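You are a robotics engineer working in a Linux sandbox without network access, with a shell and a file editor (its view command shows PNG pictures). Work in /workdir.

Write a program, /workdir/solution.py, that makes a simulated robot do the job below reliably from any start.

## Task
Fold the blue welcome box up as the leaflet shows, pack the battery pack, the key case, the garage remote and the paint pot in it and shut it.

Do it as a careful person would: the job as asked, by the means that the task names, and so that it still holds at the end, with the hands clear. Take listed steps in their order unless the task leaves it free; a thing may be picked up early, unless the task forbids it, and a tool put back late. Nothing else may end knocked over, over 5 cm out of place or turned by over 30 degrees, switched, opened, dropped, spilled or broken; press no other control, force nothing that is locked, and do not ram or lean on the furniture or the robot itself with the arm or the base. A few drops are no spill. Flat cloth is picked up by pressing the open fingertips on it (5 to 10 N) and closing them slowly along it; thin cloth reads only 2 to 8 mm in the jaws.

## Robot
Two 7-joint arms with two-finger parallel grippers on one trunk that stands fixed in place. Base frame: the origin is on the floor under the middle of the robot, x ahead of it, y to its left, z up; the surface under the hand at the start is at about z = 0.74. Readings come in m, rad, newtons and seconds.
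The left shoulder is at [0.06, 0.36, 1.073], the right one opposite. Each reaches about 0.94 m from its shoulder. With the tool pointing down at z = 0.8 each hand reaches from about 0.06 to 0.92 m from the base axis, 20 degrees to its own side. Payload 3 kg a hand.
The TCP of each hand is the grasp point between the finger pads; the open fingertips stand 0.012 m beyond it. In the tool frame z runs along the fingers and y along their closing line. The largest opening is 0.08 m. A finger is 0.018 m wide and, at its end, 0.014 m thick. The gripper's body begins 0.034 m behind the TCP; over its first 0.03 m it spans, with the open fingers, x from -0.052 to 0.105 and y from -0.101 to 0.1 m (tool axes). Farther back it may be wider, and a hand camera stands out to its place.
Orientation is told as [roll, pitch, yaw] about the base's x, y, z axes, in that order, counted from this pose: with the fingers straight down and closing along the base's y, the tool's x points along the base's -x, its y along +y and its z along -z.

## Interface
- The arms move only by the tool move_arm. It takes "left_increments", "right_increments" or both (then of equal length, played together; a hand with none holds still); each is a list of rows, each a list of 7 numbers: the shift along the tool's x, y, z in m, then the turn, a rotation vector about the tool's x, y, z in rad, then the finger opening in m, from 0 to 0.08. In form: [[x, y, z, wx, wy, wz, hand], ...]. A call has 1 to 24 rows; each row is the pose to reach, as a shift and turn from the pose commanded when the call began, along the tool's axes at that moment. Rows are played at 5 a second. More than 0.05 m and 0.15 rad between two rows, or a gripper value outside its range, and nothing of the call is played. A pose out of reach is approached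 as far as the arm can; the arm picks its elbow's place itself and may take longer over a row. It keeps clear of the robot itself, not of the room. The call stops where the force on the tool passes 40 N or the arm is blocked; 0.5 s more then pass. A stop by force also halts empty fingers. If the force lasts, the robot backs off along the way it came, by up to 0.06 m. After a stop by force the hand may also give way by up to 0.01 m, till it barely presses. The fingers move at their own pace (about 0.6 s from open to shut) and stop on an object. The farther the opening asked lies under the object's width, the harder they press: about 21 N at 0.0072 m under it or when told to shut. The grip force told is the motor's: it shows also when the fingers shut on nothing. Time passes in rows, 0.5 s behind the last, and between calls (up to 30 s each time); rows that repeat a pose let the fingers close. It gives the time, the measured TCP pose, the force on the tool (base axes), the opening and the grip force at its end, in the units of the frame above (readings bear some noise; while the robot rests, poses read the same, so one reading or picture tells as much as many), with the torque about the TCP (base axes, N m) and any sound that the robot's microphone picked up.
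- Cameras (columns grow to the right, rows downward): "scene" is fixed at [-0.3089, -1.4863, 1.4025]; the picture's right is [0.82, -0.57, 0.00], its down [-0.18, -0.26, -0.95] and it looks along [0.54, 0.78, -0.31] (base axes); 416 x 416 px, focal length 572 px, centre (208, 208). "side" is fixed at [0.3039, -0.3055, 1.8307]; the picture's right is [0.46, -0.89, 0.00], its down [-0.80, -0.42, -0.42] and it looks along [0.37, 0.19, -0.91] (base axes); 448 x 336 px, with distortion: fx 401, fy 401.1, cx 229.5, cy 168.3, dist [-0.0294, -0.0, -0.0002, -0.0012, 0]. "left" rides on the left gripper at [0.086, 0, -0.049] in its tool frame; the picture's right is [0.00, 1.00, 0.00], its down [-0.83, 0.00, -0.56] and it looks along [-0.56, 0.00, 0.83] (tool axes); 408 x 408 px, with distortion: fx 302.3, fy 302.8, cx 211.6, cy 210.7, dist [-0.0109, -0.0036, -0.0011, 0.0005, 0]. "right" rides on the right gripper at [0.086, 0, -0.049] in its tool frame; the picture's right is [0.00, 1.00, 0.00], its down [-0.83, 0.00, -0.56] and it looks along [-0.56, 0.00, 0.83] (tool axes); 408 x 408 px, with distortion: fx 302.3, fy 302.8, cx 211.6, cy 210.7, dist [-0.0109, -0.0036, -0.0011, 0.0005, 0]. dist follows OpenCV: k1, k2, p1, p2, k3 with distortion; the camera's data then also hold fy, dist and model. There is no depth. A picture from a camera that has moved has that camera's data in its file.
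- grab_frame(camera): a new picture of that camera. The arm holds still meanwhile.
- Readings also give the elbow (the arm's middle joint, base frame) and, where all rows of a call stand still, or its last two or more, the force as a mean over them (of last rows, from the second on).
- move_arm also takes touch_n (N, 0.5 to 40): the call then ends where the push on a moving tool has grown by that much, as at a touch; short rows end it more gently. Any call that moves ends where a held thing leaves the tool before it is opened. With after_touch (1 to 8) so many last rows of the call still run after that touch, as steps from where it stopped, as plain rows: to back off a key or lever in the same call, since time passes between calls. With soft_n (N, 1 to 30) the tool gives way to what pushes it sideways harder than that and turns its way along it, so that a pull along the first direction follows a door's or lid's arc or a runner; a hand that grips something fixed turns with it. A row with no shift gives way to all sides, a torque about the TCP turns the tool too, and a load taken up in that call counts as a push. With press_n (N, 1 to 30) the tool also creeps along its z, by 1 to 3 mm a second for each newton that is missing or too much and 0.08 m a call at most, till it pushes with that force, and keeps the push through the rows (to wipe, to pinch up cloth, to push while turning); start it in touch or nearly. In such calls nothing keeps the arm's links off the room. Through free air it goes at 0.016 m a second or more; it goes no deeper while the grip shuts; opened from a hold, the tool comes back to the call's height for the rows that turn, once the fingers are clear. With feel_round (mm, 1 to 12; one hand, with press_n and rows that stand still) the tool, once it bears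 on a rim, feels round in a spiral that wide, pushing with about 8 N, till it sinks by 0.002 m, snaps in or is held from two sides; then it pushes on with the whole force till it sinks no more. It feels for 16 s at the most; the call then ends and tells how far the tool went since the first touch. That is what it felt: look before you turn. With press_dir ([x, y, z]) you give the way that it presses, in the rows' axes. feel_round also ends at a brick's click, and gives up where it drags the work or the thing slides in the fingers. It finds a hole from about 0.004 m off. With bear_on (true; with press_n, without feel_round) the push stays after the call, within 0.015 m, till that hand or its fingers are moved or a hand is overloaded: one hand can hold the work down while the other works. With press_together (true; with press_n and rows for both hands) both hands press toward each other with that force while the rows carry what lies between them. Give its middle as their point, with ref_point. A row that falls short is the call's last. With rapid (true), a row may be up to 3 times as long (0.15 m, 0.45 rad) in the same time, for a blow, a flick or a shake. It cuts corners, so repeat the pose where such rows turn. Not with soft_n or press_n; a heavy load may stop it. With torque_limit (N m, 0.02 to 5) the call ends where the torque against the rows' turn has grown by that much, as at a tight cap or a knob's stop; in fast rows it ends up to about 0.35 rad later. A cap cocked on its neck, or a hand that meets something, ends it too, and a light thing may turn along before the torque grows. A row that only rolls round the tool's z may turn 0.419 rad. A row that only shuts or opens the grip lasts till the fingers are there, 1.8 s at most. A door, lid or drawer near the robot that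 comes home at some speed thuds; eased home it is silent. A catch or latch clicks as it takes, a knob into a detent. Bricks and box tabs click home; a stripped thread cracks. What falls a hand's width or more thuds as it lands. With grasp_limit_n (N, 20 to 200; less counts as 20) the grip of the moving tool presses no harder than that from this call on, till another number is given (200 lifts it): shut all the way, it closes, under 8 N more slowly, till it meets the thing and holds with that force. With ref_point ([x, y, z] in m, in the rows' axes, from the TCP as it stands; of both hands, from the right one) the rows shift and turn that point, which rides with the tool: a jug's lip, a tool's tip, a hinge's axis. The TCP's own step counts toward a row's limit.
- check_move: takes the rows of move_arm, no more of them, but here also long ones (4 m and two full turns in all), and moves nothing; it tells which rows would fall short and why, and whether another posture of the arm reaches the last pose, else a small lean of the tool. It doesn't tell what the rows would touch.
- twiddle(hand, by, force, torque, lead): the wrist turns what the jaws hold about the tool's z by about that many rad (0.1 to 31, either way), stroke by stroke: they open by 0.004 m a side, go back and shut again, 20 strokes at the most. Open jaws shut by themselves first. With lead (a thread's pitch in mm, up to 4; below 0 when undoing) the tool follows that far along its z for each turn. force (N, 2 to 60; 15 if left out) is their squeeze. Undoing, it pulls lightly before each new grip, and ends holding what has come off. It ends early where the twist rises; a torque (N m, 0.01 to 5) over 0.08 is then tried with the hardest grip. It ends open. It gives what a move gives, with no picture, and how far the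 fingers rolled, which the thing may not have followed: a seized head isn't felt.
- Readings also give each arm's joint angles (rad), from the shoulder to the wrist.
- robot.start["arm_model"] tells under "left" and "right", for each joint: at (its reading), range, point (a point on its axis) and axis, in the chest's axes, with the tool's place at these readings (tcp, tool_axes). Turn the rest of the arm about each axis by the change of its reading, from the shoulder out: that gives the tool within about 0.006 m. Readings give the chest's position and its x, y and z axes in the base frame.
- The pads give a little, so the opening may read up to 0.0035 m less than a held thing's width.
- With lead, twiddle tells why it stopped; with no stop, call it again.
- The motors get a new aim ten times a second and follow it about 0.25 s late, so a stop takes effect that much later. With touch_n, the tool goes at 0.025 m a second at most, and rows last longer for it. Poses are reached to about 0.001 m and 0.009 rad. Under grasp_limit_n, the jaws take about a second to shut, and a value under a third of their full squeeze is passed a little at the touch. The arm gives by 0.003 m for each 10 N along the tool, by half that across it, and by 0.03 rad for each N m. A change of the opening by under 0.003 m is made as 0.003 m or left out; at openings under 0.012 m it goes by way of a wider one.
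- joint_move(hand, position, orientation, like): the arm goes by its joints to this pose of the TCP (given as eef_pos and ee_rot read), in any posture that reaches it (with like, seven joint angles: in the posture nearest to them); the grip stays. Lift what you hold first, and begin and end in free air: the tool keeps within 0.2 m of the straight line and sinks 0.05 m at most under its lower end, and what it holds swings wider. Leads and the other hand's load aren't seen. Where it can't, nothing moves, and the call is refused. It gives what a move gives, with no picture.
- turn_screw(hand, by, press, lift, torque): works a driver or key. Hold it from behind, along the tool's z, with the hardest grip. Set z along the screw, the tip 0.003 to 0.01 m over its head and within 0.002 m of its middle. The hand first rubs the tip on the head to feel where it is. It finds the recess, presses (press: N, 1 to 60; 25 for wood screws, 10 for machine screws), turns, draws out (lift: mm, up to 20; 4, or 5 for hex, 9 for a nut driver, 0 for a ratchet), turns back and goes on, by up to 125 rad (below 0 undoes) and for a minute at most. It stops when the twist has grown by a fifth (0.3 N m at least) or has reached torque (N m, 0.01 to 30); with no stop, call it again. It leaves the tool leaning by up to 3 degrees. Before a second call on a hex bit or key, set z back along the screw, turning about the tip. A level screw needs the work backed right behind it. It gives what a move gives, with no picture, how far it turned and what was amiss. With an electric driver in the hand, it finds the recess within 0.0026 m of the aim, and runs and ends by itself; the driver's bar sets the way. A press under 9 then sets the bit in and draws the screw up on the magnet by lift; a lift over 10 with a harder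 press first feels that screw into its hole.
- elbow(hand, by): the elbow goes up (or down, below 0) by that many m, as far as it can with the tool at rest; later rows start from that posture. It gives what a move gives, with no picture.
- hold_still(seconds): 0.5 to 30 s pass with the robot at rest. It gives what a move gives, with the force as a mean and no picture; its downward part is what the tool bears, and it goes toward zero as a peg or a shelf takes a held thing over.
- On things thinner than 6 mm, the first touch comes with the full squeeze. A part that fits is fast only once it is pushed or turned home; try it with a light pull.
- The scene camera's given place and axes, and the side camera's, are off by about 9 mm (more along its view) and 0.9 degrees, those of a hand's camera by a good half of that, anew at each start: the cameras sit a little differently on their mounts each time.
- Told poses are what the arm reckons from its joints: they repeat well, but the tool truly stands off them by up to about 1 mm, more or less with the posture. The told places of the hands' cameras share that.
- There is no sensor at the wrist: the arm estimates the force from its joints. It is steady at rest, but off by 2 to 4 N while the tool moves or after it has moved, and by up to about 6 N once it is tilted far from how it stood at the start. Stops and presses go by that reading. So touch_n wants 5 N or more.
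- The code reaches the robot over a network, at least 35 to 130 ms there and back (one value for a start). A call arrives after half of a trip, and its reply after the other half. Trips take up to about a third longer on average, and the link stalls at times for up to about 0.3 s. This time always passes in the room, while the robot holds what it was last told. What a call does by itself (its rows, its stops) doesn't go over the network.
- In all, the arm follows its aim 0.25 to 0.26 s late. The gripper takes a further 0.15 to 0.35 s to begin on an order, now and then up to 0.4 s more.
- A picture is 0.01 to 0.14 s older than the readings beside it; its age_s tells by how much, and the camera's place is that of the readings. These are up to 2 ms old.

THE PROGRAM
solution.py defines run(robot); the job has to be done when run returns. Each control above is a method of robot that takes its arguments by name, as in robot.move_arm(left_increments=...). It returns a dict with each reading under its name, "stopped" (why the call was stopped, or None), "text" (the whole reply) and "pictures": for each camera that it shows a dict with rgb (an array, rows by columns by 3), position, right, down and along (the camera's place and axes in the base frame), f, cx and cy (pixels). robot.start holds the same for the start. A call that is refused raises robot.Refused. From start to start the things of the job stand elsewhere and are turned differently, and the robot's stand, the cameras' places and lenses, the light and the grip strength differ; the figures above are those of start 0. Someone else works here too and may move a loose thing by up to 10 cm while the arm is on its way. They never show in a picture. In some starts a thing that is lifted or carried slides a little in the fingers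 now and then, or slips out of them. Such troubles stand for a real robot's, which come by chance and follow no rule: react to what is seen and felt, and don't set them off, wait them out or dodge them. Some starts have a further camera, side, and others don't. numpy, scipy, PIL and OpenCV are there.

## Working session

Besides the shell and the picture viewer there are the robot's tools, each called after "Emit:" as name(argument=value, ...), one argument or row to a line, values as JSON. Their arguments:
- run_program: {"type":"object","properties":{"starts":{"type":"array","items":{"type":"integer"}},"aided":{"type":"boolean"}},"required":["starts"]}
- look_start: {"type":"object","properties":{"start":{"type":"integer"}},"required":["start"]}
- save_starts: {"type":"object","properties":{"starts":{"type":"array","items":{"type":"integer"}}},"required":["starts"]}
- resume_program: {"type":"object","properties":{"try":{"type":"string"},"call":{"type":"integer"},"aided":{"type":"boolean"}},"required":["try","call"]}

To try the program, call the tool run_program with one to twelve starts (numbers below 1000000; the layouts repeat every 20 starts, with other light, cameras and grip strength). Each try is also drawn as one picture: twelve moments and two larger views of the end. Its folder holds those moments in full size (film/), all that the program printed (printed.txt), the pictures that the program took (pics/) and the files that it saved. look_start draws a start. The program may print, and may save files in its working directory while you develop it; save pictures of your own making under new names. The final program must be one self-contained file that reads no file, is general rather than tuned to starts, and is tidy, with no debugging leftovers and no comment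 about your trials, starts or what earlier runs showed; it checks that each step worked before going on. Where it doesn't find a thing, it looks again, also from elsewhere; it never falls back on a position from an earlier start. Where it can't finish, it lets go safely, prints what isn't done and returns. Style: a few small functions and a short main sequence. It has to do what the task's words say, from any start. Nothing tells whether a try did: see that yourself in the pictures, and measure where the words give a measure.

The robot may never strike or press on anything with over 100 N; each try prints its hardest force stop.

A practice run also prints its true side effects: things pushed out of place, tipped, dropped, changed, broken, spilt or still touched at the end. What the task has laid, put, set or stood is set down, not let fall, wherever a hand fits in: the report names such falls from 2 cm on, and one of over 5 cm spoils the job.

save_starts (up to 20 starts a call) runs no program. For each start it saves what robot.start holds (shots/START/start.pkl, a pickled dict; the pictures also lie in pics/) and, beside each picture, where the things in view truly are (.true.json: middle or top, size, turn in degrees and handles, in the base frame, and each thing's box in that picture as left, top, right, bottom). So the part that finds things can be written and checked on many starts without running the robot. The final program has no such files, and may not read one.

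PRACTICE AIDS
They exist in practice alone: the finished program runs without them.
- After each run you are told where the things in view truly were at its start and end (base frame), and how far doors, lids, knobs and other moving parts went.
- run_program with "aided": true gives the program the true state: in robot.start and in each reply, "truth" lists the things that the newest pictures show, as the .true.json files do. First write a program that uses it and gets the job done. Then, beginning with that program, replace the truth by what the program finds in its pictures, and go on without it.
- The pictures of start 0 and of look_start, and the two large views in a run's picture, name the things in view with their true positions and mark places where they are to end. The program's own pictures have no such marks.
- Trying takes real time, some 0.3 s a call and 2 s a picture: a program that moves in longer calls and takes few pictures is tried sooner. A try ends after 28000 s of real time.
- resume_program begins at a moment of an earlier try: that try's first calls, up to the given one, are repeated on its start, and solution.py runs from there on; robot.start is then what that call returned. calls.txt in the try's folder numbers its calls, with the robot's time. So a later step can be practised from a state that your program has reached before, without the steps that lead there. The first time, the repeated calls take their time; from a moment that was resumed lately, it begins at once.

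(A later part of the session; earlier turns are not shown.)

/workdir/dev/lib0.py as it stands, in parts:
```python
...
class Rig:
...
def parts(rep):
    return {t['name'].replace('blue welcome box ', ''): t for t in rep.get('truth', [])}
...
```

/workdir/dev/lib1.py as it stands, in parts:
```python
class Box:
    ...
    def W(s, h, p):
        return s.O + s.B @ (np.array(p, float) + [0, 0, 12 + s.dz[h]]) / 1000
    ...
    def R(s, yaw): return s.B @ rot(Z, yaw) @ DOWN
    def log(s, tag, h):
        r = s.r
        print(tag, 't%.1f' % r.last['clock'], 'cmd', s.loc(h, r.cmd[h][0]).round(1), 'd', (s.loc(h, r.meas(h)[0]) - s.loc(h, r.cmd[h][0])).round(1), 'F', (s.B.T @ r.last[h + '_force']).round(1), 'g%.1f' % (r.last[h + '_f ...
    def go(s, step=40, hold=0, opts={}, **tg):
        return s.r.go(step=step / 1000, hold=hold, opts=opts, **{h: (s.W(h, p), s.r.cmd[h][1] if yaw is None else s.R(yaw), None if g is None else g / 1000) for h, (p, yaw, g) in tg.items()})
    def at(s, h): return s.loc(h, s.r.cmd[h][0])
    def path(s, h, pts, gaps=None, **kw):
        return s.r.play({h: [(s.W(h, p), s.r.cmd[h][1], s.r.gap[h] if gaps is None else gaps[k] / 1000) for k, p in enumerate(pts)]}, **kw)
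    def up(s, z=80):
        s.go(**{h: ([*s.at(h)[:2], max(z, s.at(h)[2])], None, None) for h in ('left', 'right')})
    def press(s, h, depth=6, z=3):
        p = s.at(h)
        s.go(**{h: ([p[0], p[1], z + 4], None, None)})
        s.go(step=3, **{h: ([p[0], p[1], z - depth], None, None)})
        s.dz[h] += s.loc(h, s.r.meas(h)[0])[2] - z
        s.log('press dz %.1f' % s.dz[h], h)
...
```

```bash
cd /workdir; d=$(ls -d runs/* | tail -1); cut -c1-230 $d/log.txt
```

```text
press dz 0.0 t5.5 cmd [-68.  70.  -3.] d [-0.2 -0.4  6. ] F [-2.7  5.8 14.9] g79.7  | box [0.511, -0.053, 0.741] yaw 5 tilt 0
press dz -0.6 t7.6 cmd [-116.  -120.     0.6] d [-0.3  0.2  2.4] F [-2.  -1.5  7.4] g0.0  | box [0.511, -0.054, 0.741] yaw 5 tilt 0
edge t11.3 cmd [-112.  -158.4    1.4] d [-0.6 -3.6 -0.1] F [-3.1 -9.7  3.5] g0.0  | box [0.511, -0.053, 0.741] yaw 5 tilt 0
arc 30 t12.9 cmd [-112.  -151.    29.3] d [-0.8 -3.1  1.2] F [ -2.8 -12.4   4.8] g0.0 lfe=29.2 | box [0.511, -0.053, 0.741] yaw 5 tilt 0
arc 60 t14.4 cmd [-112.  -130.6   49.7] d [-0.7 -1.4  3.2] F [-5.3 -9.9 12.2] g0.0 lfe=59.5 | box [0.511, -0.053, 0.741] yaw 5 tilt 0
arc 90 t16.0 cmd [-112.  -102.8   57.2] d [-0.5  0.8  4.1] F [-5.7 -2.2 11.4] g0.0 lfe=89.8 | box [0.511, -0.053, 0.741] yaw 5 tilt 0
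free t17.3 cmd [-112.  -102.8   83. ] d [-0.8  0.   0. ] F [-0.5 -0.2  0.6] g0.0 lfe=43.4 | box [0.511, -0.053, 0.741] yaw 5 tilt 0
press dz 0.1 t23.5 cmd [68.  70.  -3.1] d [ 0.  -0.8  6.1] F [-0.5  3.  13.3] g79.7  | box [0.511, -0.054, 0.741] yaw 5 tilt 0
edge t26.4 cmd [ 112.  -158.4    1.4] d [ 0.1 -3.4 -0.6] F [-2.4 -6.9  1.8] g0.0  | box [0.512, -0.053, 0.741] yaw 5 tilt 0
arc 90 t30.0 cmd [ 112.  -102.8   57.2] d [0.  0.3 4.1] F [-4.5 -2.6  7.4] g0.0 rfe=89.8 | box [0.512, -0.053, 0.741] yaw 5 tilt 0
arc 120 t31.5 cmd [112.  -74.9  49.8] d [0.2 2.5 3.9] F [-3.9  2.4  7.3] g0.0 rfe=119.6 | box [0.512, -0.053, 0.741] yaw 5 tilt 0
free t32.9 cmd [112.  -72.   74.8] d [-0.4 -0.5  0.3] F [-1.2 -0.3 -0.9] g0.0 rfe=60.1 | box [0.512, -0.053, 0.741] yaw 5 tilt 0
press dz -1.0 t39.2 cmd [-10.  -35.   -2.6] d [ 0.2 -0.1  5.6] F [-7.  -4.9 16.2] g79.9 lfe=43.2 rfe=60 | box [0.512, -0.053, 0.741] yaw 5 tilt 0
press dz 0.2 t42.1 cmd [ 1.16e+02  1.20e+02 -1.00e-01] d [ 0.2 -0.6  3.1] F [-2.2  2.4  6.6] g0.0 lfe=43.2 rfe=60 | box [0.512, -0.053, 0.741] yaw 5 tilt 0
edge t45.9 cmd [130.  153.8   1.4] d [0.6 2.1 0.6] F [ 0.4  6.5 -0.6] g0.0 lfe=43.2 rfe=60 | box [0.513, -0.054, 0.741] yaw 5 tilt 0
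arc 60 t48.5 cmd [130.  128.3  45.8] d [0.6 0.5 2.9] F [-0.2  4.3  4.2] g0.0 lfe=43.2 rbe=58.1 rfe=60 | box [0.513, -0.054, 0.741] yaw 5 tilt 0
arc 105 t50.6 cmd [130.   89.4  51. ] d [ 0.2 -2.   4.6] F [-0.9  0.5  6.4] g0.0 lfe=43.2 rbe=102.8 rfe=60 | box [0.513, -0.054, 0.741] yaw 5 tilt 0
free t52.0 cmd [130.   87.9  76.6] d [-0.6 -0.5  0.1] F [ 1.4 -0.8 -0.6] g0.0 lfe=43.2 rbe=50.9 rfe=60 | box [0.513, -0.054, 0.741] yaw 5 tilt 0
press dz -0.6 t58.2 cmd [-40.  -35.   -3.4] d [ 0.  -1.   6.4] F [-7.1 -4.3 16.2] g79.9 lfe=43.2 rfe=60 | box [0.513, -0.054, 0.741] yaw 5 tilt 0
edge t61.2 cmd [-130.   153.8    1.4] d [-0.3  3.   0.7] F [0.6 9.3 1.7] g0.0 lfe=43.2 | box [0.513, -0.054, 0.741] yaw 5 tilt 0
arc 112 t65.5 cmd [-130.    83.5   49. ] d [-0.6 -2.4  4. ] F [-4.3 -1.   8.4] g0.0 lbe=110.8 lfe=43.2 rfe=60 | box [0.514, -0.054, 0.741] yaw 5 tilt 0
free t66.9 cmd [-130.    81.3   74.4] d [-0.6 -0.6  0.8] F [1.1 1.6 0. ] g0.0 lbe=55.2 lfe=43.2 rfe=60 | box [0.514, -0.054, 0.741] yaw 5 tilt 0
end t69.9 cmd [-130.    81.3  100. ] d [-0.5 -0.6  0.2] F [0.9 0.4 0.8] g0.0 lbe=55.2 lfe=43.2 rfe=60 | box [0.514, -0.054, 0.741] yaw 5 tilt 0
```

```bash
cd /workdir; cat >> dev/lib1.py <<'E'
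FLAT = {'back wall': [(0, 120.8), (0, 96.5)], 'front wall': [(0, -120.9), (0, -96.5)], 'inner wall': [(0, -175), (0, -151.4)], 'lid': [(0, 236.3), (0, 144.6)], 'lid flap': [(0, 347.2), (0, 327.5)], 'wall top': [(0, -148.3), (0, -144.5)]}
for n, sg in (('left', -1), ('right', 1)):
    FLAT.update({n + ' back ear': [(sg * 115.5, 120.1), (sg * 116.3, 93.1)], n + ' front ear': [(sg * 115.6, -122.4), (sg * 116.3, -93.2)], n + ' lid wing': [(sg * 106, 239.4), (sg * 87, 236.4)], n + ' side': [(sg * 115.6, 0), (sg * 91.5, 0)]})
def true_pose(rep):
    A, Bq = [], []
    for n, t in parts(rep).items():
        if n in FLAT: A += FLAT[n]; Bq += [t['centre'][:2], t['pivot'][:2]]
    A = np.array(A) @ [1, 1j] / 1000; Bq = np.array(Bq) @ [1, 1j]
    w = np.sum((Bq - Bq.mean()) * np.conj(A - A.mean())); w /= abs(w); o = Bq.mean() - w * A.mean()
    return o.real, o.imag, np.degrees(np.angle(w))
def steer(s, h, H, u, L, w, stops, pre=2.0, zc=1.4, dth=6, keep=False):
    H = np.array([*H, 1.5]); u = np.array([*u, 0.0])
    def C(th, rad):
        c, sn = np.cos(np.radians(th)), np.sin(np.radians(th))
        if th <= 90: return H + rad * (u * c + Z * sn) + (zc - 1.5) * (Z * c - u * sn) + u * w
        return H + rad * (u * c + Z * sn) - 1.5 * (Z * c - u * sn) + u * (w - zc - np.interp(th, [125, 160], [0, 4]))
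    def rad(t): return L - np.interp(t, [100, 130], [pre, -1])
    s.go(**{h: (C(0, L + 5) + 8 * Z, None, None)})
    s.path(h, [C(0, L + 5) + 3 * Z, C(0, L + 5), C(0, L + 5), C(0, L + 2), C(0, L), C(0, L - pre / 2), C(0, L - pre)]); s.log('edge', h)
    a = 0
    for b in stops:
        s.path(h, [C(t, rad(t)) for t in np.linspace(a, b, int(np.ceil((b - a) / dth)) + 1)[1:]]); s.log('arc %d' % b, h); a = b
    if keep: return
    back = [C(t, L + 3) for t in np.arange(a - 10, 100, -12)] or [C(a, L), C(a, L + 3)]
    s.path(h, back + [back[-1] + 8 * Z, back[-1] + 20 * Z]); s.log('free', h)
Box.steer = steer
np.set_printoptions(suppress=True)
E
cat > dev/e4.py <<'E'
def run(robot):
    r = Rig(robot); b = Box(r, *true_pose(robot.start))
    b.go(left=((-68, 85, 60), -90, 80), right=((-116, -120, 60), 90, 0))
    robot.grab_frame(camera='right')
    b.press('left'); b.press('right', 3); b.go(right=((-116, -120, 15), None, None))
    b.steer('right', (-112, -93.2), (0, -1), 58.5, 9.5, (140, 160, 170, 177))
E
cat dev/lib0.py dev/lib1.py dev/e4.py > solution.py
```

```text
(no output)
```

Emit:
run_program(
  starts=[28,1,11],
  aided=true,
)

```text
start 28: the program ran to its end; ended at 22 s after 14 calls; force stops 0; side effects: hb box is still touched; hb box left side is still touched; picture: runs/005_start28/film.png
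truly, at the start (base frame, m): blue welcome box middle [0.51, -0.053, 0.741], turned 5.0 degrees; battery pack middle [0.555, 0.377, 0.748], turned 77.0 degrees; blue welcome box inside top [0.51, -0.052, 0.743], turned 5.0 degrees; key case middle [0.606, -0.317, 0.749], turned -86.0 degrees; garage remote middle [0.548, -0.416, 0.748], turned 29.0 degrees; paint pot middle [0.714, 0.418, 0.75], turned -119.0 degrees; blue welcome box inner wall middle [0.526, -0.228, 0.741], turned to 0.0 degrees (shut 90.0, open 0.0); blue welcome box right lid wing middle [0.595, 0.194, 0.741], turned to 0.0 degrees (shut 90.0, open 0.0); blue welcome box wall top middle [0.524, -0.201, 0.741], turned to -0.0 degrees (shut 90.0, open 0.0); blue welcome box right front ear middle [0.636, -0.165, 0.741], turned to -0.0 degrees (shut 90.0, open 0.0); blue welcome box front wall middle [0.521, -0.174, 0.741], turned to -0.0 degrees (shut 90.0, open 0.0); blue welcome box lid middle [0.489, 0.182, 0.741], turned to 0.0 degrees (shut 90.0, open 0.0); blue welcome box right back ear middle [0.615, 0.076, 0.741], turned to 0.0 degrees (shut 90.0, open 0.0); blue welcome box back wall middle [0.5, 0.067, 0.741], turned to -0.0 degrees (shut 90.0, open 0.0); blue welcome box lid flap middle [0.48, 0.292, 0.741], turned to 0.0 degrees (shut 90.0, open 0.0); blue welcome box left front ear middle [0.406, -0.186, 0.741], turned to -0.0 degrees (shut 90.0, open 0.0)
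truly, at the end (base frame, m): blue welcome box middle [0.511, -0.054, 0.741], turned 5.0 degrees; battery pack middle [0.555, 0.377, 0.748], turned 77.0 degrees; blue welcome box inside top [0.51, -0.052, 0.743], turned 5.0 degrees; key case middle [0.606, -0.317, 0.749], turned -86.0 degrees; garage remote middle [0.548, -0.416, 0.748], turned 29.0 degrees; paint pot middle [0.714, 0.418, 0.75], turned -119.0 degrees; blue welcome box left back ear middle [0.385, 0.056, 0.742], turned to 0.9 degrees (shut 90.0, open 0.0); blue welcome box left front ear middle [0.404, -0.155, 0.771], turned to 92.8 degrees (shut 90.0, open 0.0); blue welcome box back wall middle [0.5, 0.067, 0.741], turned to 0.1 degrees (shut 90.0, open 0.0); blue welcome box left side middle [0.395, -0.064, 0.741], turned to 0.0 degrees (shut 90.0, open 0.0); blue welcome box front wall middle [0.521, -0.174, 0.742], turned to 0.0 degrees (shut 90.0, open 0.0); blue welcome box wall top middle [0.524, -0.201, 0.742], turned to -0.0 degrees (shut 90.0, open 0.0); blue welcome box left lid wing middle [0.384, 0.176, 0.742], turned to 0.0 degrees (shut 90.0, open 0.0); blue welcome box lid middle [0.49, 0.182, 0.742], turned to -0.1 degrees (shut 90.0, open 0.0); blue welcome box inner wall middle [0.526, -0.228, 0.742], turned to -0.0 degrees (shut 90.0, open 0.0); blue welcome box right back ear middle [0.615, 0.076, 0.742], turned to 0.0 degrees (shut 90.0, open 0.0)
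truly, parts that move: blue welcome box inner wall turns from 90 (shut) to 0 (open) degrees: 0 at the start, 0 to 0 on the way, -0 at the end; blue welcome box right lid wing turns from 90 (shut) to 0 (open) degrees: 0 at the start, 0 to 0 on the way, 0 at the end; blue welcome box wall top turns from 90 (shut) to 0 (open) degrees: -0 at the start, -0 to -0 on the way, -0 at the end; blue welcome box right front ear turns from 90 (shut) to 0 (open) degrees: -0 at the start, -0 to -0 on the way, -0 at the end; blue welcome box front wall turns from 90 (shut) to 0 (open) degrees: -0 at the start, -0 to -0 on the way, 0 at the end; blue welcome box lid turns from 90 (shut) to 0 (open) degrees: 0 at the start, -0.1 to 0 on the way, -0.1 at the end; blue welcome box right back ear turns from 90 (shut) to 0 (open) degrees: 0 at the start, 0 to 0 on the way, 0 at the end; blue welcome box back wall turns from 90 (shut) to 0 (open) degrees: -0 at the start, -0 to 0.1 on the way, 0.1 at the end

start 1: the program ran to its end; ended at 22 s after 14 calls; force stops 0; side effects: hb box is still touched; hb box left side is still touched; hb box left back ear is still touched; picture: runs/005_start1/film.png
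truly, at the start (base frame, m): blue welcome box middle [0.469, -0.068, 0.741], turned 3.0 degrees; battery pack middle [0.46, 0.355, 0.748], turned -77.0 degrees; blue welcome box inside top [0.469, -0.066, 0.743], turned 3.0 degrees; key case middle [0.52, -0.384, 0.749], turned -168.0 degrees; garage remote middle [0.6, -0.301, 0.748], turned 93.0 degrees; paint pot middle [0.775, 0.292, 0.75], turned 152.0 degrees; blue welcome box inner wall middle [0.478, -0.243, 0.741], turned to 0.0 degrees (shut 90.0, open 0.0); blue welcome box wall top middle [0.477, -0.216, 0.741], turned to -0.0 degrees (shut 90.0, open 0.0); blue welcome box right front ear middle [0.591, -0.184, 0.741], turned to -0.0 degrees (shut 90.0, open 0.0); blue welcome box front wall middle [0.475, -0.189, 0.741], turned to -0.0 degrees (shut 90.0, open 0.0); blue welcome box right lid wing middle [0.562, 0.177, 0.741], turned to 0.0 degrees (shut 90.0, open 0.0); blue welcome box right side middle [0.584, -0.062, 0.741], turned to 0.0 degrees (shut 90.0, open 0.0); blue welcome box lid flap middle [0.451, 0.279, 0.741], turned to 0.0 degrees (shut 90.0, open 0.0); blue welcome box left front ear middle [0.36, -0.196, 0.741], turned to -0.0 degrees (shut 90.0, open 0.0); blue welcome box lid middle [0.456, 0.168, 0.741], turned to 0.0 degrees (shut 90.0, open 0.0); blue welcome box right back ear middle [0.578, 0.058, 0.741], turned to 0.0 degrees (shut 90.0, open 0.0)
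truly, at the end (base frame, m): blue welcome box middle [0.469, -0.068, 0.741], turned 3.0 degrees; battery pack middle [0.46, 0.355, 0.748], turned -77.0 degrees; blue welcome box inside top [0.469, -0.067, 0.743], turned 3.0 degrees; key case middle [0.52, -0.384, 0.749], turned -168.0 degrees; garage remote middle [0.6, -0.301, 0.748], turned 93.0 degrees; paint pot middle [0.775, 0.292, 0.75], turned 152.0 degrees; blue welcome box left back ear middle [0.348, 0.046, 0.742], turned to 1.0 degrees (shut 90.0, open 0.0); blue welcome box left front ear middle [0.358, -0.166, 0.771], turned to 92.5 degrees (shut 90.0, open 0.0); blue welcome box back wall middle [0.463, 0.052, 0.741], turned to 0.1 degrees (shut 90.0, open 0.0); blue welcome box left side middle [0.353, -0.074, 0.741], turned to 0.0 degrees (shut 90.0, open 0.0); blue welcome box front wall middle [0.475, -0.189, 0.742], turned to 0.0 degrees (shut 90.0, open 0.0); blue welcome box wall top middle [0.476, -0.216, 0.742], turned to -0.0 degrees (shut 90.0, open 0.0); blue welcome box left lid wing middle [0.351, 0.166, 0.742], turned to 0.0 degrees (shut 90.0, open 0.0); blue welcome box lid middle [0.457, 0.168, 0.742], turned to -0.1 degrees (shut 90.0, open 0.0); blue welcome box inner wall middle [0.478, -0.243, 0.742], turned to -0.0 degrees (shut 90.0, open 0.0); blue welcome box right back ear middle [0.578, 0.058, 0.742], turned to 0.0 degrees (shut 90.0, open 0.0)
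truly, parts that move: blue welcome box inner wall turns from 90 (shut) to 0 (open) degrees: 0 at the start, 0 to 0 on the way, -0 at the end; blue welcome box wall top turns from 90 (shut) to 0 (open) degrees: -0 at the start, -0 to -0 on the way, -0 at the end; blue welcome box right front ear turns from 90 (shut) to 0 (open) degrees: -0 at the start, -0 to -0 on the way, -0 at the end; blue welcome box front wall turns from 90 (shut) to 0 (open) degrees: -0 at the start, -0 to -0 on the way, 0 at the end; blue welcome box right lid wing turns from 90 (shut) to 0 (open) degrees: 0 at the start, 0 to 0 on the way, 0 at the end; blue welcome box right side turns from 90 (shut) to 0 (open) degrees: 0 at the start, 0 to 0 on the way, 0 at the end; blue welcome box lid flap turns from 90 (shut) to 0 (open) degrees: 0 at the start, 0 to 0 on the way, 0 at the end; blue welcome box left front ear turns from 90 (shut) to 0 (open) degrees: -0 at the start, -0 to 172 on the way, 92.5 at the end

start 11: the program ran to its end; ended at 23 s after 14 calls; force stops 0; side effects: hb box is still touched; hb box left side is still touched; picture: runs/005_start11/film.png
truly, at the start (base frame, m): blue welcome box middle [0.555, 0.02, 0.741], turned 5.0 degrees; battery pack middle [0.566, 0.461, 0.748], turned -48.0 degrees; blue welcome box inside top [0.554, 0.021, 0.743], turned 5.0 degrees; key case middle [0.608, -0.233, 0.749], turned 119.0 degrees; garage remote middle [0.592, -0.393, 0.748], turned -24.0 degrees; paint pot middle [0.704, 0.388, 0.75], turned 135.0 degrees; blue welcome box inner wall middle [0.571, -0.155, 0.741], turned to 0.0 degrees (shut 90.0, open 0.0); blue welcome box wall top middle [0.569, -0.128, 0.741], turned to -0.0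 degrees (shut 90.0, open 0.0); blue welcome box right front ear middle [0.681, -0.091, 0.741], turned to -0.0 degrees (shut 90.0, open 0.0); blue welcome box lid flap middle [0.522, 0.365, 0.741], turned to 0.0 degrees (shut 90.0, open 0.0); blue welcome box front wall middle [0.566, -0.1, 0.741], turned to -0.0 degrees (shut 90.0, open 0.0); blue welcome box lid middle [0.532, 0.255, 0.741], turned to 0.0 degrees (shut 90.0, open 0.0); blue welcome box right lid wing middle [0.637, 0.268, 0.741], turned to 0.0 degrees (shut 90.0, open 0.0); blue welcome box left front ear middle [0.451, -0.113, 0.741], turned to -0.0 degrees (shut 90.0, open 0.0); blue welcome box left lid wing middle [0.426, 0.248, 0.741], turned to 0.0 degrees (shut 90.0, open 0.0); blue welcome box back wall middle [0.543, 0.14, 0.741], turned to -0.0 degrees (shut 90.0, open 0.0)
truly, at the end (base frame, m): blue welcome box middle [0.555, 0.019, 0.741], turned 5.0 degrees; battery pack middle [0.566, 0.461, 0.748], turned -48.0 degrees; blue welcome box inside top [0.555, 0.021, 0.743], turned 5.0 degrees; key case middle [0.608, -0.233, 0.749], turned 119.0 degrees; garage remote middle [0.592, -0.393, 0.748], turned -24.0 degrees; paint pot middle [0.704, 0.388, 0.75], turned 135.0 degrees; blue welcome box left back ear middle [0.429, 0.128, 0.742], turned to 0.2 degrees (shut 90.0, open 0.0); blue welcome box left front ear middle [0.449, -0.083, 0.771], turned to 92.6 degrees (shut 90.0, open 0.0); blue welcome box back wall middle [0.544, 0.14, 0.741], turned to 0.1 degrees (shut 90.0, open 0.0); blue welcome box left side middle [0.44, 0.009, 0.741], turned to 0.0 degrees (shut 90.0, open 0.0); blue welcome box front wall middle [0.566, -0.101, 0.742], turned to 0.0 degrees (shut 90.0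, open 0.0); blue welcome box wall top middle [0.569, -0.128, 0.742], turned to -0.0 degrees (shut 90.0, open 0.0); blue welcome box left lid wing middle [0.427, 0.248, 0.742], turned to 0.0 degrees (shut 90.0, open 0.0); blue welcome box lid middle [0.533, 0.255, 0.742], turned to -0.1 degrees (shut 90.0, open 0.0); blue welcome box inner wall middle [0.571, -0.155, 0.742], turned to -0.0 degrees (shut 90.0, open 0.0); blue welcome box right back ear middle [0.659, 0.15, 0.742], turned to 0.0 degrees (shut 90.0, open 0.0)
truly, parts that move: blue welcome box inner wall turns from 90 (shut) to 0 (open) degrees: 0 at the start, 0 to 0 on the way, -0 at the end; blue welcome box wall top turns from 90 (shut) to 0 (open) degrees: -0 at the start, -0 to -0 on the way, -0 at the end; blue welcome box right front ear turns from 90 (shut) to 0 (open) degrees: -0 at the start, -0 to -0 on the way, -0 at the end; blue welcome box lid flap turns from 90 (shut) to 0 (open) degrees: 0 at the start, 0 to 0 on the way, 0 at the end; blue welcome box front wall turns from 90 (shut) to 0 (open) degrees: -0 at the start, -0 to -0 on the way, 0 at the end; blue welcome box lid turns from 90 (shut) to 0 (open) degrees: 0 at the start, -0.1 to 0 on the way, -0.1 at the end; blue welcome box right lid wing turns from 90 (shut) to 0 (open) degrees: 0 at the start, 0 to 0 on the way, 0 at the end; blue welcome box left front ear turns from 90 (shut) to 0 (open) degrees: -0 at the start, -0 to 172 on the way, 92.6 at the end
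```

```bash
cd /workdir; for d in $(ls -d runs/* | tail -3); do ls -l --time-style=full-iso $d/solution.py $d/log.txt $d/film.png | cut -c30-; tail -n +3 $d/log.txt | cut -c1-130; done
```

```text
06 1970-01-01 00:00:00.000000000 +0000 runs/005_start1/film.png
09 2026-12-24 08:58:05.298273549 +0000 runs/005_start1/log.txt
68 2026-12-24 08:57:17.270271253 +0000 runs/005_start1/solution.py
edge t11.6 cmd [-112.  -159.2    1.4] d [-0.2 -2.6 -0.3] F [ -1.3 -12.6   0.8] g0.0 lbe=0.7 | box [0.469, -0.068, 0.741] yaw 3 til
arc 140 t17.0 cmd [-112.   -55.    40.9] d [ 0.2 -0.1 -0.6] F [-0.3 -1.6  0.4] g0.0 lbe=0.8 lfe=141 | box [0.469, -0.068, 0.741] y
arc 160 t18.3 cmd [-112.   -41.9   23.3] d [-0.6  0.3 -0.3] F [-0.7 -1.4 -0.4] g0.0 lbe=0.8 lfe=160.5 | box [0.469, -0.068, 0.741]
arc 170 t19.2 cmd [-112.   -39.    13.3] d [ 0.3 -0.2 -0.4] F [ 0.9 -2.5 -0.3] g0.0 lbe=0.8 lfe=170.5 | box [0.469, -0.068, 0.741]
arc 177 t20.2 cmd [-112.   -38.     6.1] d [ 0.1 -0.7  4.6] F [-1.8 -8.7 13.8] g0.0 lbe=0.9 lfe=172 | box [0.469, -0.068, 0.741] y
free t22.4 cmd [-112.   -84.8   80.8] d [ 0.  -0.1 -0.5] F [ 0.3 -0.2 -1.8] g0.0 lbe=1 lfe=92.5 | box [0.469, -0.068, 0.741] yaw 3
75 1970-01-01 00:00:00.000000000 +0000 runs/005_start11/film.png
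38 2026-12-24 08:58:03.058273442 +0000 runs/005_start11/log.txt
68 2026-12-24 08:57:17.156896830 +0000 runs/005_start11/solution.py
edge t11.7 cmd [-112.  -159.2    1.4] d [-0.4 -2.6  0.1] F [-2.1 -4.5  0.2] g0.0  | box [0.555, 0.02, 0.741] yaw 5 tilt 0
arc 140 t17.0 cmd [-112.   -55.    40.9] d [-0.7 -0.7  0. ] F [-0.9  2.1  1.2] g0.0 lfe=140.5 | box [0.555, 0.02, 0.741] yaw 5 til
arc 160 t18.4 cmd [-112.   -41.9   23.3] d [-1.1 -0.8  0.5] F [0.2 0.6 0.7] g0.0 lfe=159.7 | box [0.555, 0.02, 0.741] yaw 5 tilt 0
arc 170 t19.4 cmd [-112.   -39.    13.3] d [-1.  -0.2 -0.1] F [-0.2  2.   2. ] g0.0 lfe=170.4 | box [0.555, 0.02, 0.741] yaw 5 til
arc 177 t20.4 cmd [-112.   -38.     6.1] d [-0.6 -1.3  4.8] F [-4.1 -4.6 13.4] g0.0 lfe=172 | box [0.555, 0.02, 0.741] yaw 5 tilt 
free t22.6 cmd [-112.   -84.8   80.8] d [-0.9 -1.  -0.6] F [-1.8  0.3 -0.6] g0.0 lfe=92.6 | box [0.555, 0.019, 0.741] yaw 5 tilt 0
79 1970-01-01 00:00:00.000000000 +0000 runs/005_start28/film.png
10 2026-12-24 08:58:02.831981112 +0000 runs/005_start28/log.txt
68 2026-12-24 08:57:17.381027414 +0000 runs/005_start28/solution.py
edge t11.4 cmd [-112.  -159.2    1.4] d [-0.2 -3.4 -0.1] F [  1.1 -11.    0.4] g0.0 lbe=0.8 | box [0.511, -0.054, 0.741] yaw 5 til
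arc 140 t16.8 cmd [-112.   -55.    40.9] d [-0.7 -0.6 -0.2] F [-0.3 -2.5  1.6] g0.0 lbe=0.9 lfe=140.3 | box [0.511, -0.054, 0.741]
arc 160 t18.1 cmd [-112.   -41.9   23.3] d [-0.6 -0.6  0.4] F [ 0.7 -0.8  2.4] g0.0 lbe=0.9 lfe=159.8 | box [0.511, -0.054, 0.741]
arc 170 t19.1 cmd [-112.   -39.    13.3] d [-0.9 -0.4 -0.3] F [1.6 0.2 2.6] g0.0 lbe=0.9 lfe=170.1 | box [0.511, -0.054, 0.741] ya
arc 177 t20.1 cmd [-112.   -38.     6.1] d [-0.6 -0.6  4.7] F [-1.5 -3.4 14. ] g0.0 lbe=0.9 lfe=172 | box [0.511, -0.054, 0.741] y
free t22.4 cmd [-112.   -84.8   80.8] d [-1.2 -0.5 -0.3] F [ 0.4  1.3 -1.5] g0.0 lbe=0.9 lfe=92.8 | box [0.511, -0.054, 0.741] yaw
```

```bash
cd /workdir; cat > dev/e5.py <<'E'
def run(robot):
    r = Rig(robot); b = Box(r, *true_pose(robot.start))
    b.go(left=((-68, 78, 60), -90, 80), right=((-116, -120, 60), 90, 0))
    robot.grab_frame(camera='right')
    b.press('left'); b.press('right', 3); b.go(right=((-116, -120, 15), None, None))
    b.steer('right', (-112, -93.2), (0, -1), 58.5, 10, (170,), pre=1.5)
    b.up(); b.go(left=((68, 78, 60), -90, 80), right=((116, -160, 80), 90, 0))
    robot.grab_frame(camera='right')
    b.press('left')
    b.steer('right', (112, -93.2), (0, -1), 58.5, 10, (170,), pre=1.5)
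    b.up(); b.go(left=((116, 120, 80), -90, 0), right=((20, -78, 80), 90, 80))
    robot.grab_frame(camera='left')
    b.go(right=((-15, -78, 80), 90, 80))
    b.go(right=((0, -125, 80), 0, 80))
    b.press('right'); b.press('left', 3); b.go(left=((116, 120, 15), None, None))
    b.steer('left', (130, 93.1), (0, 1), 54, 10, (60, 170), pre=2)
    b.go(left=((130, 90, 80), -90, 0)); b.go(left=((-130, 160, 80), -90, 0))
    robot.grab_frame(camera='left')
    b.steer('left', (-130, 93.1), (0, 1), 54, 10, (170,), pre=2)
    b.up(80)
    b.go(left=((0, 135, 80), -90, 80), right=((150, -40, 80), 0, 0))
    robot.grab_frame(camera='right')
    b.press('left', 8)
    b.steer('right', (91.5, -30), (1, 0), 48.3, 10, (30, 60, 85, 90), pre=2.5, keep=True)
    r.last = robot.hold_still(seconds=30); b.log('held', 'right')
    p = b.at('right'); b.path('right', [p + 3 * Z, p + 8 * Z, p + 30 * Z]); b.log('free', 'right')
    for k in range(2):
        r.last = robot.hold_still(seconds=3); b.log('wait', 'right')
    robot.grab_frame(camera='scene'); r.last = robot.hold_still(seconds=0.5); b.log('end', 'left')
E
cat dev/lib0.py dev/lib1.py dev/e5.py > solution.py
```

```text
(no output)
```

```bash
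cd /workdir; cat > dev/e5.py <<'E'
def run(robot):
    r = Rig(robot); b = Box(r, *true_pose(robot.start))
    b.go(left=((-68, 78, 60), -90, 80), right=((-116, -120, 60), 90, 0))
    robot.grab_frame(camera='right')
    b.press('left'); b.press('right', 3); b.go(right=((-116, -120, 15), None, None))
    b.steer('right', (-112, -93.2), (0, -1), 58.5, 10, (170,), pre=1.5)
    b.up(); b.go(left=((68, 78, 60), -90, 80), right=((116, -160, 80), 90, 0))
    b.press('left')
    b.steer('right', (112, -93.2), (0, -1), 58.5, 10, (170,), pre=1.5)
    b.up(); b.go(left=((116, 120, 80), -90, 0), right=((33, -133, 80), 90, 80))
    robot.grab_frame(camera='left')
    b.press('right'); b.press('left', 3); b.go(left=((116, 120, 15), None, None))
    b.steer('left', (130, 93.1), (0, 1), 54, 10, (60, 170), pre=2)
    b.up(); b.go(left=((-130, 160, 80), -90, 0), right=((-33, -133, 80), 90, 80))
    robot.grab_frame(camera='left')
    b.press('right')
    b.steer('left', (-130, 93.1), (0, 1), 54, 10, (170,), pre=2)
    b.up(80)
    b.go(left=((0, 135, 80), -90, 80), right=((150, -40, 80), 0, 0))
    robot.grab_frame(camera='right')
    b.press('left', 8)
    b.steer('right', (91.5, -30), (1, 0), 48.3, 10, (30, 60, 85, 90), pre=2.5, keep=True)
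    r.last = robot.hold_still(seconds=30); b.log('held', 'right')
    p = b.at('right'); b.path('right', [p + 3 * Z, p + 8 * Z, p + 30 * Z]); b.log('free', 'right')
    for k in range(2):
        r.last = robot.hold_still(seconds=3); b.log('wait', 'right')
    robot.grab_frame(camera='scene'); r.last = robot.hold_still(seconds=0.5); b.log('end', 'left')
E
echo
```

```text
(no output)
```

```bash
cd /workdir; cat dev/lib0.py dev/lib1.py dev/e5.py > solution.py
```

```text
(no output)
```

Emit:
run_program(
  starts=[8],
  aided=true,
)

```text
start 8: the program ran to its end; ended at 132 s after 61 calls; force stops 0; side effects: hb box back is still touched; picture: runs/006_start8/film.png
truly, at the start (base frame, m): blue welcome box middle [0.51, -0.053, 0.741], turned 5.0 degrees; battery pack middle [0.555, 0.378, 0.748], turned 77.0 degrees; blue welcome box inside top [0.51, -0.052, 0.743], turned 5.0 degrees; key case middle [0.606, -0.316, 0.749], turned -86.0 degrees; garage remote middle [0.548, -0.416, 0.748], turned 29.0 degrees; paint pot middle [0.714, 0.418, 0.75], turned -119.0 degrees; blue welcome box lid middle [0.489, 0.182, 0.741], turned to 0.0 degrees (shut 90.0, open 0.0); blue welcome box right lid wing middle [0.595, 0.195, 0.741], turned to 0.0 degrees (shut 90.0, open 0.0); blue welcome box lid flap middle [0.48, 0.293, 0.741], turned to 0.0 degrees (shut 90.0, open 0.0); blue welcome box left lid wing middle [0.384, 0.176, 0.741], turned to 0.0 degrees (shut 90.0, open 0.0); blue welcome box back wall middle [0.5, 0.067, 0.741], turned to -0.0 degrees (shut 90.0, open 0.0); blue welcome box inner wall middle [0.526, -0.228, 0.741], turned to 0.0 degrees (shut 90.0, open 0.0); blue welcome box right back ear middle [0.615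, 0.077, 0.741], turned to 0.0 degrees (shut 90.0, open 0.0); blue welcome box wall top middle [0.524, -0.201, 0.741], turned to -0.0 degrees (shut 90.0, open 0.0); blue welcome box front wall middle [0.521, -0.174, 0.741], turned to -0.0 degrees (shut 90.0, open 0.0); blue welcome box left front ear middle [0.406, -0.186, 0.741], turned to -0.0 degrees (shut 90.0, open 0.0)
truly, at the end (base frame, m): blue welcome box middle [0.512, -0.054, 0.741], turned 5.0 degrees; battery pack middle [0.555, 0.378, 0.748], turned 77.0 degrees; blue welcome box inside top [0.512, -0.052, 0.743], turned 5.0 degrees; key case middle [0.606, -0.316, 0.749], turned -86.0 degrees; garage remote middle [0.548, -0.416, 0.748], turned 29.0 degrees; paint pot middle [0.714, 0.418, 0.75], turned -119.0 degrees; blue welcome box back wall middle [0.501, 0.066, 0.741], turned to -0.1 degrees (shut 90.0, open 0.0); blue welcome box right side middle [0.627, -0.044, 0.742], turned to 0.0 degrees (shut 90.0, open 0.0); blue welcome box lid middle [0.491, 0.181, 0.742], turned to 0.4 degrees (shut 90.0, open 0.0); blue welcome box left back ear middle [0.388, 0.03, 0.768], turned to 86.8 degrees (shut 90.0, open 0.0); blue welcome box right back ear middle [0.619, 0.05, 0.768], turned to 86.7 degrees (shut 90.0, open 0.0); blue welcome box right front ear middle [0.637, -0.166, 0.742], turned to 1.0 degrees (shut 90.0, open 0.0); blue welcome box left lid wing middle [0.386, 0.175, 0.742], turned to 0.0 degrees (shut 90.0, open 0.0); blue welcome box right lid wing middle [0.596, 0.194, 0.742], turned to 0.0 degrees (shut 90.0, open 0.0); blue welcome box front wall middle [0.522, -0.174, 0.742], turned to -0.0 degrees (shut 90.0, open 0.0); blue welcome box left side middle [0.396, -0.064, 0.741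], turned to 0.0 degrees (shut 90.0, open 0.0)
truly, parts that move: blue welcome box lid turns from 90 (shut) to 0 (open) degrees: 0 at the start, -0.1 to 0.4 on the way, 0.4 at the end; blue welcome box right lid wing turns from 90 (shut) to 0 (open) degrees: 0 at the start, 0 to 0 on the way, 0 at the end; blue welcome box lid flap turns from 90 (shut) to 0 (open) degrees: 0 at the start, 0 to 0 on the way, 0 at the end; blue welcome box left lid wing turns from 90 (shut) to 0 (open) degrees: 0 at the start, 0 to 0 on the way, 0 at the end; blue welcome box back wall turns from 90 (shut) to 0 (open) degrees: -0 at the start, -0.1 to 0.1 on the way, -0.1 at the end; blue welcome box inner wall turns from 90 (shut) to 0 (open) degrees: 0 at the start, 0 to 0 on the way, 0 at the end; blue welcome box right back ear turns from 90 (shut) to 0 (open) degrees: 0 at the start, 0 to 170 on the way, 86.7 at the end; blue welcome box wall top turns from 90 (shut) to 0 (open) degrees: -0 at the start, -0 to 0.5 on the way, 0.5 at the end
```

```bash
cd /workdir; d=$(ls -d runs/* | tail -1); cut -c1-200 $d/log.txt | tail -n +7; tail -22 $d/calls.txt | tr '\n' ';'
```

```text
edge t28.6 cmd [ 112.  -160.2    1.4] d [-0.8 -1.8  0.4] F [-2.9 -3.5  0.5] g0.0  | box [0.511, -0.054, 0.741] yaw 5 tilt 0
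arc 170 t35.6 cmd [112.  -39.5  13.3] d [-0.2 -0.   0.2] F [-2.8 -0.7 -0.1] g0.0 rfe=1.1 | box [0.511, -0.054, 0.741] yaw 5 tilt 0
free t38.3 cmd [112.  -80.2  79.1] d [ 0.6 -0.7  0.3] F [-0.7 -0.5  0.1] g0.0 rfe=1.1 | box [0.511, -0.054, 0.741] yaw 5 tilt 0
press dz -0.7 t44.4 cmd [  33.  -133.    -2.8] d [-0.4 -0.2  5.8] F [-5.5 -1.6 15.1] g79.9 lfe=86.3 rfe=1.1 | box [0.511, -0.054, 0.742] yaw 5 tilt 0
press dz 0.2 t46.5 cmd [116.  120.    0.1] d [-0.5  0.2  2.9] F [-0.9  2.2  6.8] g0.0 lfe=86.3 rfe=1.1 | box [0.511, -0.054, 0.741] yaw 5 tilt 0
edge t50.3 cmd [130.  155.1   1.4] d [0.1 1.6 0.3] F [1.2 5.2 0.2] g0.0 lfe=86.3 rfe=1.1 | box [0.511, -0.054, 0.742] yaw 5 tilt 0
arc 60 t52.9 cmd [130.  129.2  46.5] d [0.3 0.4 2.3] F [-0.2  4.8  5.7] g0.0 lfe=86.3 rbe=58.7 rfe=1.1 | box [0.511, -0.054, 0.741] yaw 5 tilt 0
arc 170 t57.2 cmd [130.   43.8  12.5] d [-0.5 -0.4  0.2] F [-0.   0.8  1.3] g0.0 lfe=86.3 rbe=170 rfe=1.1 | box [0.511, -0.054, 0.741] yaw 5 tilt 0
free t59.2 cmd [130.   81.7  74.9] d [-1.4 -0.5  0.5] F [ 0.6  0.7 -1. ] g0.0 lfe=86.3 rbe=86.9 rfe=1.1 | box [0.512, -0.054, 0.742] yaw 5 tilt 0
press dz -0.7 t64.7 cmd [ -33. -133.   -3.] d [-0.1 -0.1  6. ] F [-6.9 -1.1 17. ] g79.9 lfe=86.3 rfe=1.1 | box [0.511, -0.054, 0.742] yaw 5 tilt 0
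edge t67.6 cmd [-130.   155.1    1.4] d [-0.7  1.6  0. ] F [0.8 6.1 1.7] g0.0 lfe=86.3 rfe=1 wt=0.5 | box [0.512, -0.054, 0.742] yaw 5 tilt 0
arc 170 t74.5 cmd [-130.    43.8   12.5] d [-0.8 -0.3 -0. ] F [0.2 0.8 1.3] g0.0 lbe=170.3 lfe=86.3 rfe=1 wt=0.5 | box [0.512, -0.054, 0.742] yaw 5 tilt 0
free t76.4 cmd [-130.    81.7   74.9] d [-1.1  0.5 -0.4] F [1.2 0.7 0.3] g0.0 lbe=86.9 lfe=86.3 rfe=1 wt=0.5 | box [0.512, -0.054, 0.742] yaw 5 tilt 0
press dz 0.3 t83.5 cmd [ -0.  135.   -5.1] d [0.4 0.  8.1] F [-2.6  3.2 19.4] g79.9 lbe=86.8 rbe=86.7 rfe=1 | box [0.511, -0.054, 0.741] yaw 5 tilt 0
edge t86.5 cmd [147.3 -30.    1.4] d [ 1.  -0.6  0.9] F [1.7 0.1 0.5] g0.0 lbe=86.8 rbe=86.7 rfe=1 | box [0.511, -0.054, 0.741] yaw 5 tilt 0
arc 30 t88.1 cmd [141.2 -30.   24.3] d [-0.6 -0.6  0.5] F [-0.1  0.1 -0.3] g0.0 lbe=86.8 rbe=86.7 rfe=1 | box [0.511, -0.054, 0.741] yaw 5 tilt 0
arc 60 t89.6 cmd [124.5 -30.   41.1] d [ 0.1 -0.3  0.5] F [-0.6  0.6 -0.5] g0.0 lbe=86.8 rbe=86.7 rfe=1 | box [0.511, -0.054, 0.741] yaw 5 tilt 0
arc 85 t91.2 cmd [105.6 -30.   47.1] d [ 0.  -0.4  0.3] F [-0.7  0.3 -0.5] g0.0 lbe=86.8 rbe=86.7 rfe=1 wt=0.5 | box [0.511, -0.054, 0.741] yaw 5 tilt 0
arc 90 t92.0 cmd [101.6 -30.   47.3] d [-0.2  0.1  0.1] F [-0.4 -0.4 -0.4] g0.0 lbe=86.8 rbe=86.7 rfe=1 wt=0.5 | box [0.511, -0.054, 0.741] yaw 5 tilt 0
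held t122.5 cmd [101.6 -30.   47.3] d [-0.2 -0.   0.1] F [-0.5 -0.5 -0.5] g0.0 lbe=86.8 rbe=86.7 rfe=1 wt=0.5 | box [0.512, -0.054, 0.741] yaw 5 tilt 0
free t123.7 cmd [101.6 -30.   77.3] d [-0.5 -0.7  0.1] F [-1.3 -2.2  0.7] g0.0 lbe=86.8 rbe=86.7 rfe=1 | box [0.512, -0.054, 0.741] yaw 5 tilt 0
wait t127.2 cmd [101.6 -30.   77.3] d [-0.4 -0.2  0.5] F [-1.2 -2.2  0.7] g0.0 lbe=86.8 rbe=86.7 rfe=1 | box [0.512, -0.054, 0.741] yaw 5 tilt 0
wait t130.8 cmd [101.6 -30.   77.3] d [-0.4 -0.3  0.5] F [-1.1 -2.2  0.7] g0.0 lbe=86.8 rbe=86.7 rfe=1 | box [0.512, -0.054, 0.741] yaw 5 tilt 0
end t131.8 cmd [ -0.  135.   -5.1] d [ 0.7 -0.4  8.1] F [-2.2  3.1 19.5] g79.9 lbe=86.8 rbe=86.7 rfe=1 | box [0.512, -0.054, 0.741] yaw 5 tilt 0
40 65.6 s move_arm;41 67.6 s move_arm;42 72.9 s move_arm;43 74.5 s move_arm;44 76.4 s move_arm;45 77.6 s move_arm;46 80.9 s move_arm;47 80.9 s grab_frame;48 81.9 s move_arm;49 83.5 s move_arm;50 84.6 s move_arm;51 86.5 s move_arm;52 88.1 s move_arm;53 89.6 s move_arm;54 91.2 s move_arm;55 92.0 s move_arm;56 122.5 s hold_still;57 123.7 s move_arm;58 127.2 s hold_still;59 130.8 s hold_still;60 130.8 s grab_frame;61 131.8 s hold_still;
```

```bash
cd /workdir; cat > dev/e6.py <<'E'
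def run(robot):
    r = Rig(robot); b = Box(r, 0.5114, -0.054, 5.1); b.dz = {'left': 0.3, 'right': -0.7}
    r.cmd['left'] = (b.W('left', (0, 135, -5.1)), b.R(-90)); r.cmd['right'] = (b.W('right', (150, -40, 80)), b.R(0)); r.gap = {'left': 0.08, 'right': 0}
    h = 'right'
    robot.grab_frame(camera='right')
    b.go(right=((160, -30, 20), 0, 0)); b.press(h, 3, z=0); b.go(right=((160, -30, 10), 0, 0))
    b.go(right=((125, -30, 10), 0, 0)); b.press(h, 3, z=3); b.go(right=((125, -30, 10), 0, 0)); b.go(right=((155, -30, 10), 0, 0))
    for zc, pre in ((-0.5, 4), (0.4, 4), (1.0, 4), (1.6, 4), (2.2, 4), (-0.5, 6), (0.4, 6), (1.0, 6), (1.6, 6), (2.2, 6), (0.6, 2.5)):
        x = 149.8 - pre
        b.path(h, [(155, -30, zc), (155, -30, zc), (151, -30, zc), (x + 1, -30, zc), (x, -30, zc)]); b.log('edge', h)
        b.path(h, [(x, -30, zc + 2), (x - .1, -30, zc + 5), (x - .5, -30, zc + 8)]); b.log('   up', h)
        b.path(h, [(155, -30, zc + 8)])
E
cat dev/lib0.py dev/lib1.py dev/e6.py > solution.py
```

```text
(no output)
```

Emit:
resume_program(
  try="runs/006_start8",
  call=49,
  aided=true,
)

```text
start 8: the program ran to its end; ended at 130 s after 43 calls; force stops 0; side effects: hb box back is still touched; picture: runs/007_start8/film.png
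truly, at the start (base frame, m): blue welcome box middle [0.51, -0.053, 0.741], turned 5.0 degrees; battery pack middle [0.555, 0.378, 0.748], turned 77.0 degrees; blue welcome box inside top [0.51, -0.052, 0.743], turned 5.0 degrees; key case middle [0.606, -0.316, 0.749], turned -86.0 degrees; garage remote middle [0.548, -0.416, 0.748], turned 29.0 degrees; paint pot middle [0.714, 0.418, 0.75], turned -119.0 degrees; blue welcome box lid middle [0.489, 0.182, 0.741], turned to 0.0 degrees (shut 90.0, open 0.0); blue welcome box right lid wing middle [0.595, 0.195, 0.741], turned to 0.0 degrees (shut 90.0, open 0.0); blue welcome box lid flap middle [0.48, 0.293, 0.741], turned to 0.0 degrees (shut 90.0, open 0.0); blue welcome box left lid wing middle [0.384, 0.176, 0.741], turned to 0.0 degrees (shut 90.0, open 0.0); blue welcome box back wall middle [0.5, 0.067, 0.741], turned to -0.0 degrees (shut 90.0, open 0.0); blue welcome box inner wall middle [0.526, -0.228, 0.741], turned to 0.0 degrees (shut 90.0, open 0.0); blue welcome box right back ear middle [0.615, 0.077, 0.741], turned to 0.0 degrees (shut 90.0, open 0.0); blue welcome box wall top middle [0.524, -0.201, 0.741], turned to -0.0 degrees (shut 90.0, open 0.0); blue welcome box front wall middle [0.521, -0.174, 0.741], turned to -0.0 degrees (shut 90.0, open 0.0); blue welcome box left front ear middle [0.406, -0.186, 0.741], turned to -0.0 degrees (shut 90.0, open 0.0)
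truly, at the end (base frame, m): blue welcome box middle [0.508, -0.056, 0.741], turned 4.0 degrees; battery pack middle [0.555, 0.378, 0.748], turned 77.0 degrees; blue welcome box inside top [0.508, -0.055, 0.743], turned 4.0 degrees; key case middle [0.606, -0.316, 0.749], turned -86.0 degrees; garage remote middle [0.548, -0.416, 0.748], turned 29.0 degrees; paint pot middle [0.714, 0.418, 0.75], turned -119.0 degrees; blue welcome box back wall middle [0.501, 0.064, 0.741], turned to -0.1 degrees (shut 90.0, open 0.0); blue welcome box right side middle [0.624, -0.049, 0.742], turned to 1.2 degrees (shut 90.0, open 0.0); blue welcome box lid middle [0.493, 0.179, 0.742], turned to 0.4 degrees (shut 90.0, open 0.0); blue welcome box right front ear middle [0.632, -0.171, 0.742], turned to 0.1 degrees (shut 90.0, open 0.0); blue welcome box left back ear middle [0.387, 0.031, 0.768], turned to 86.5 degrees (shut 90.0, open 0.0); blue welcome box right back ear middle [0.617, 0.046, 0.769], turned to 86.5 degrees (shut 90.0, open 0.0); blue welcome box left lid wing middle [0.387, 0.176, 0.742], turned to 0.0 degrees (shut 90.0, open 0.0); blue welcome box right lid wing middle [0.599, 0.189, 0.742], turned to 0.0 degrees (shut 90.0, open 0.0); blue welcome box left side middle [0.393, -0.064, 0.741], turned to 0.0 degrees (shut 90.0, open 0.0); blue welcome box front wall middle [0.516, -0.177, 0.742], turned to 0.2 degrees (shut 90.0, open 0.0)
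truly, parts that move: blue welcome box lid turns from 90 (shut) to 0 (open) degrees: 0 at the start, -0.1 to 0.4 on the way, 0.4 at the end; blue welcome box right lid wing turns from 90 (shut) to 0 (open) degrees: 0 at the start, 0 to 0 on the way, 0 at the end; blue welcome box lid flap turns from 90 (shut) to 0 (open) degrees: 0 at the start, 0 to 0 on the way, 0 at the end; blue welcome box left lid wing turns from 90 (shut) to 0 (open) degrees: 0 at the start, 0 to 0 on the way, 0 at the end; blue welcome box back wall turns from 90 (shut) to 0 (open) degrees: -0 at the start, -0.1 to 3.6 on the way, -0.1 at the end; blue welcome box inner wall turns from 90 (shut) to 0 (open) degrees: 0 at the start, 0 to 0 on the way, 0 at the end; blue welcome box right back ear turns from 90 (shut) to 0 (open) degrees: 0 at the start, 0 to 170 on the way, 86.5 at the end; blue welcome box wall top turns from 90 (shut) to 0 (open) degrees: -0 at the start, -0 to 0.5 on the way, 0.5 at the end
```

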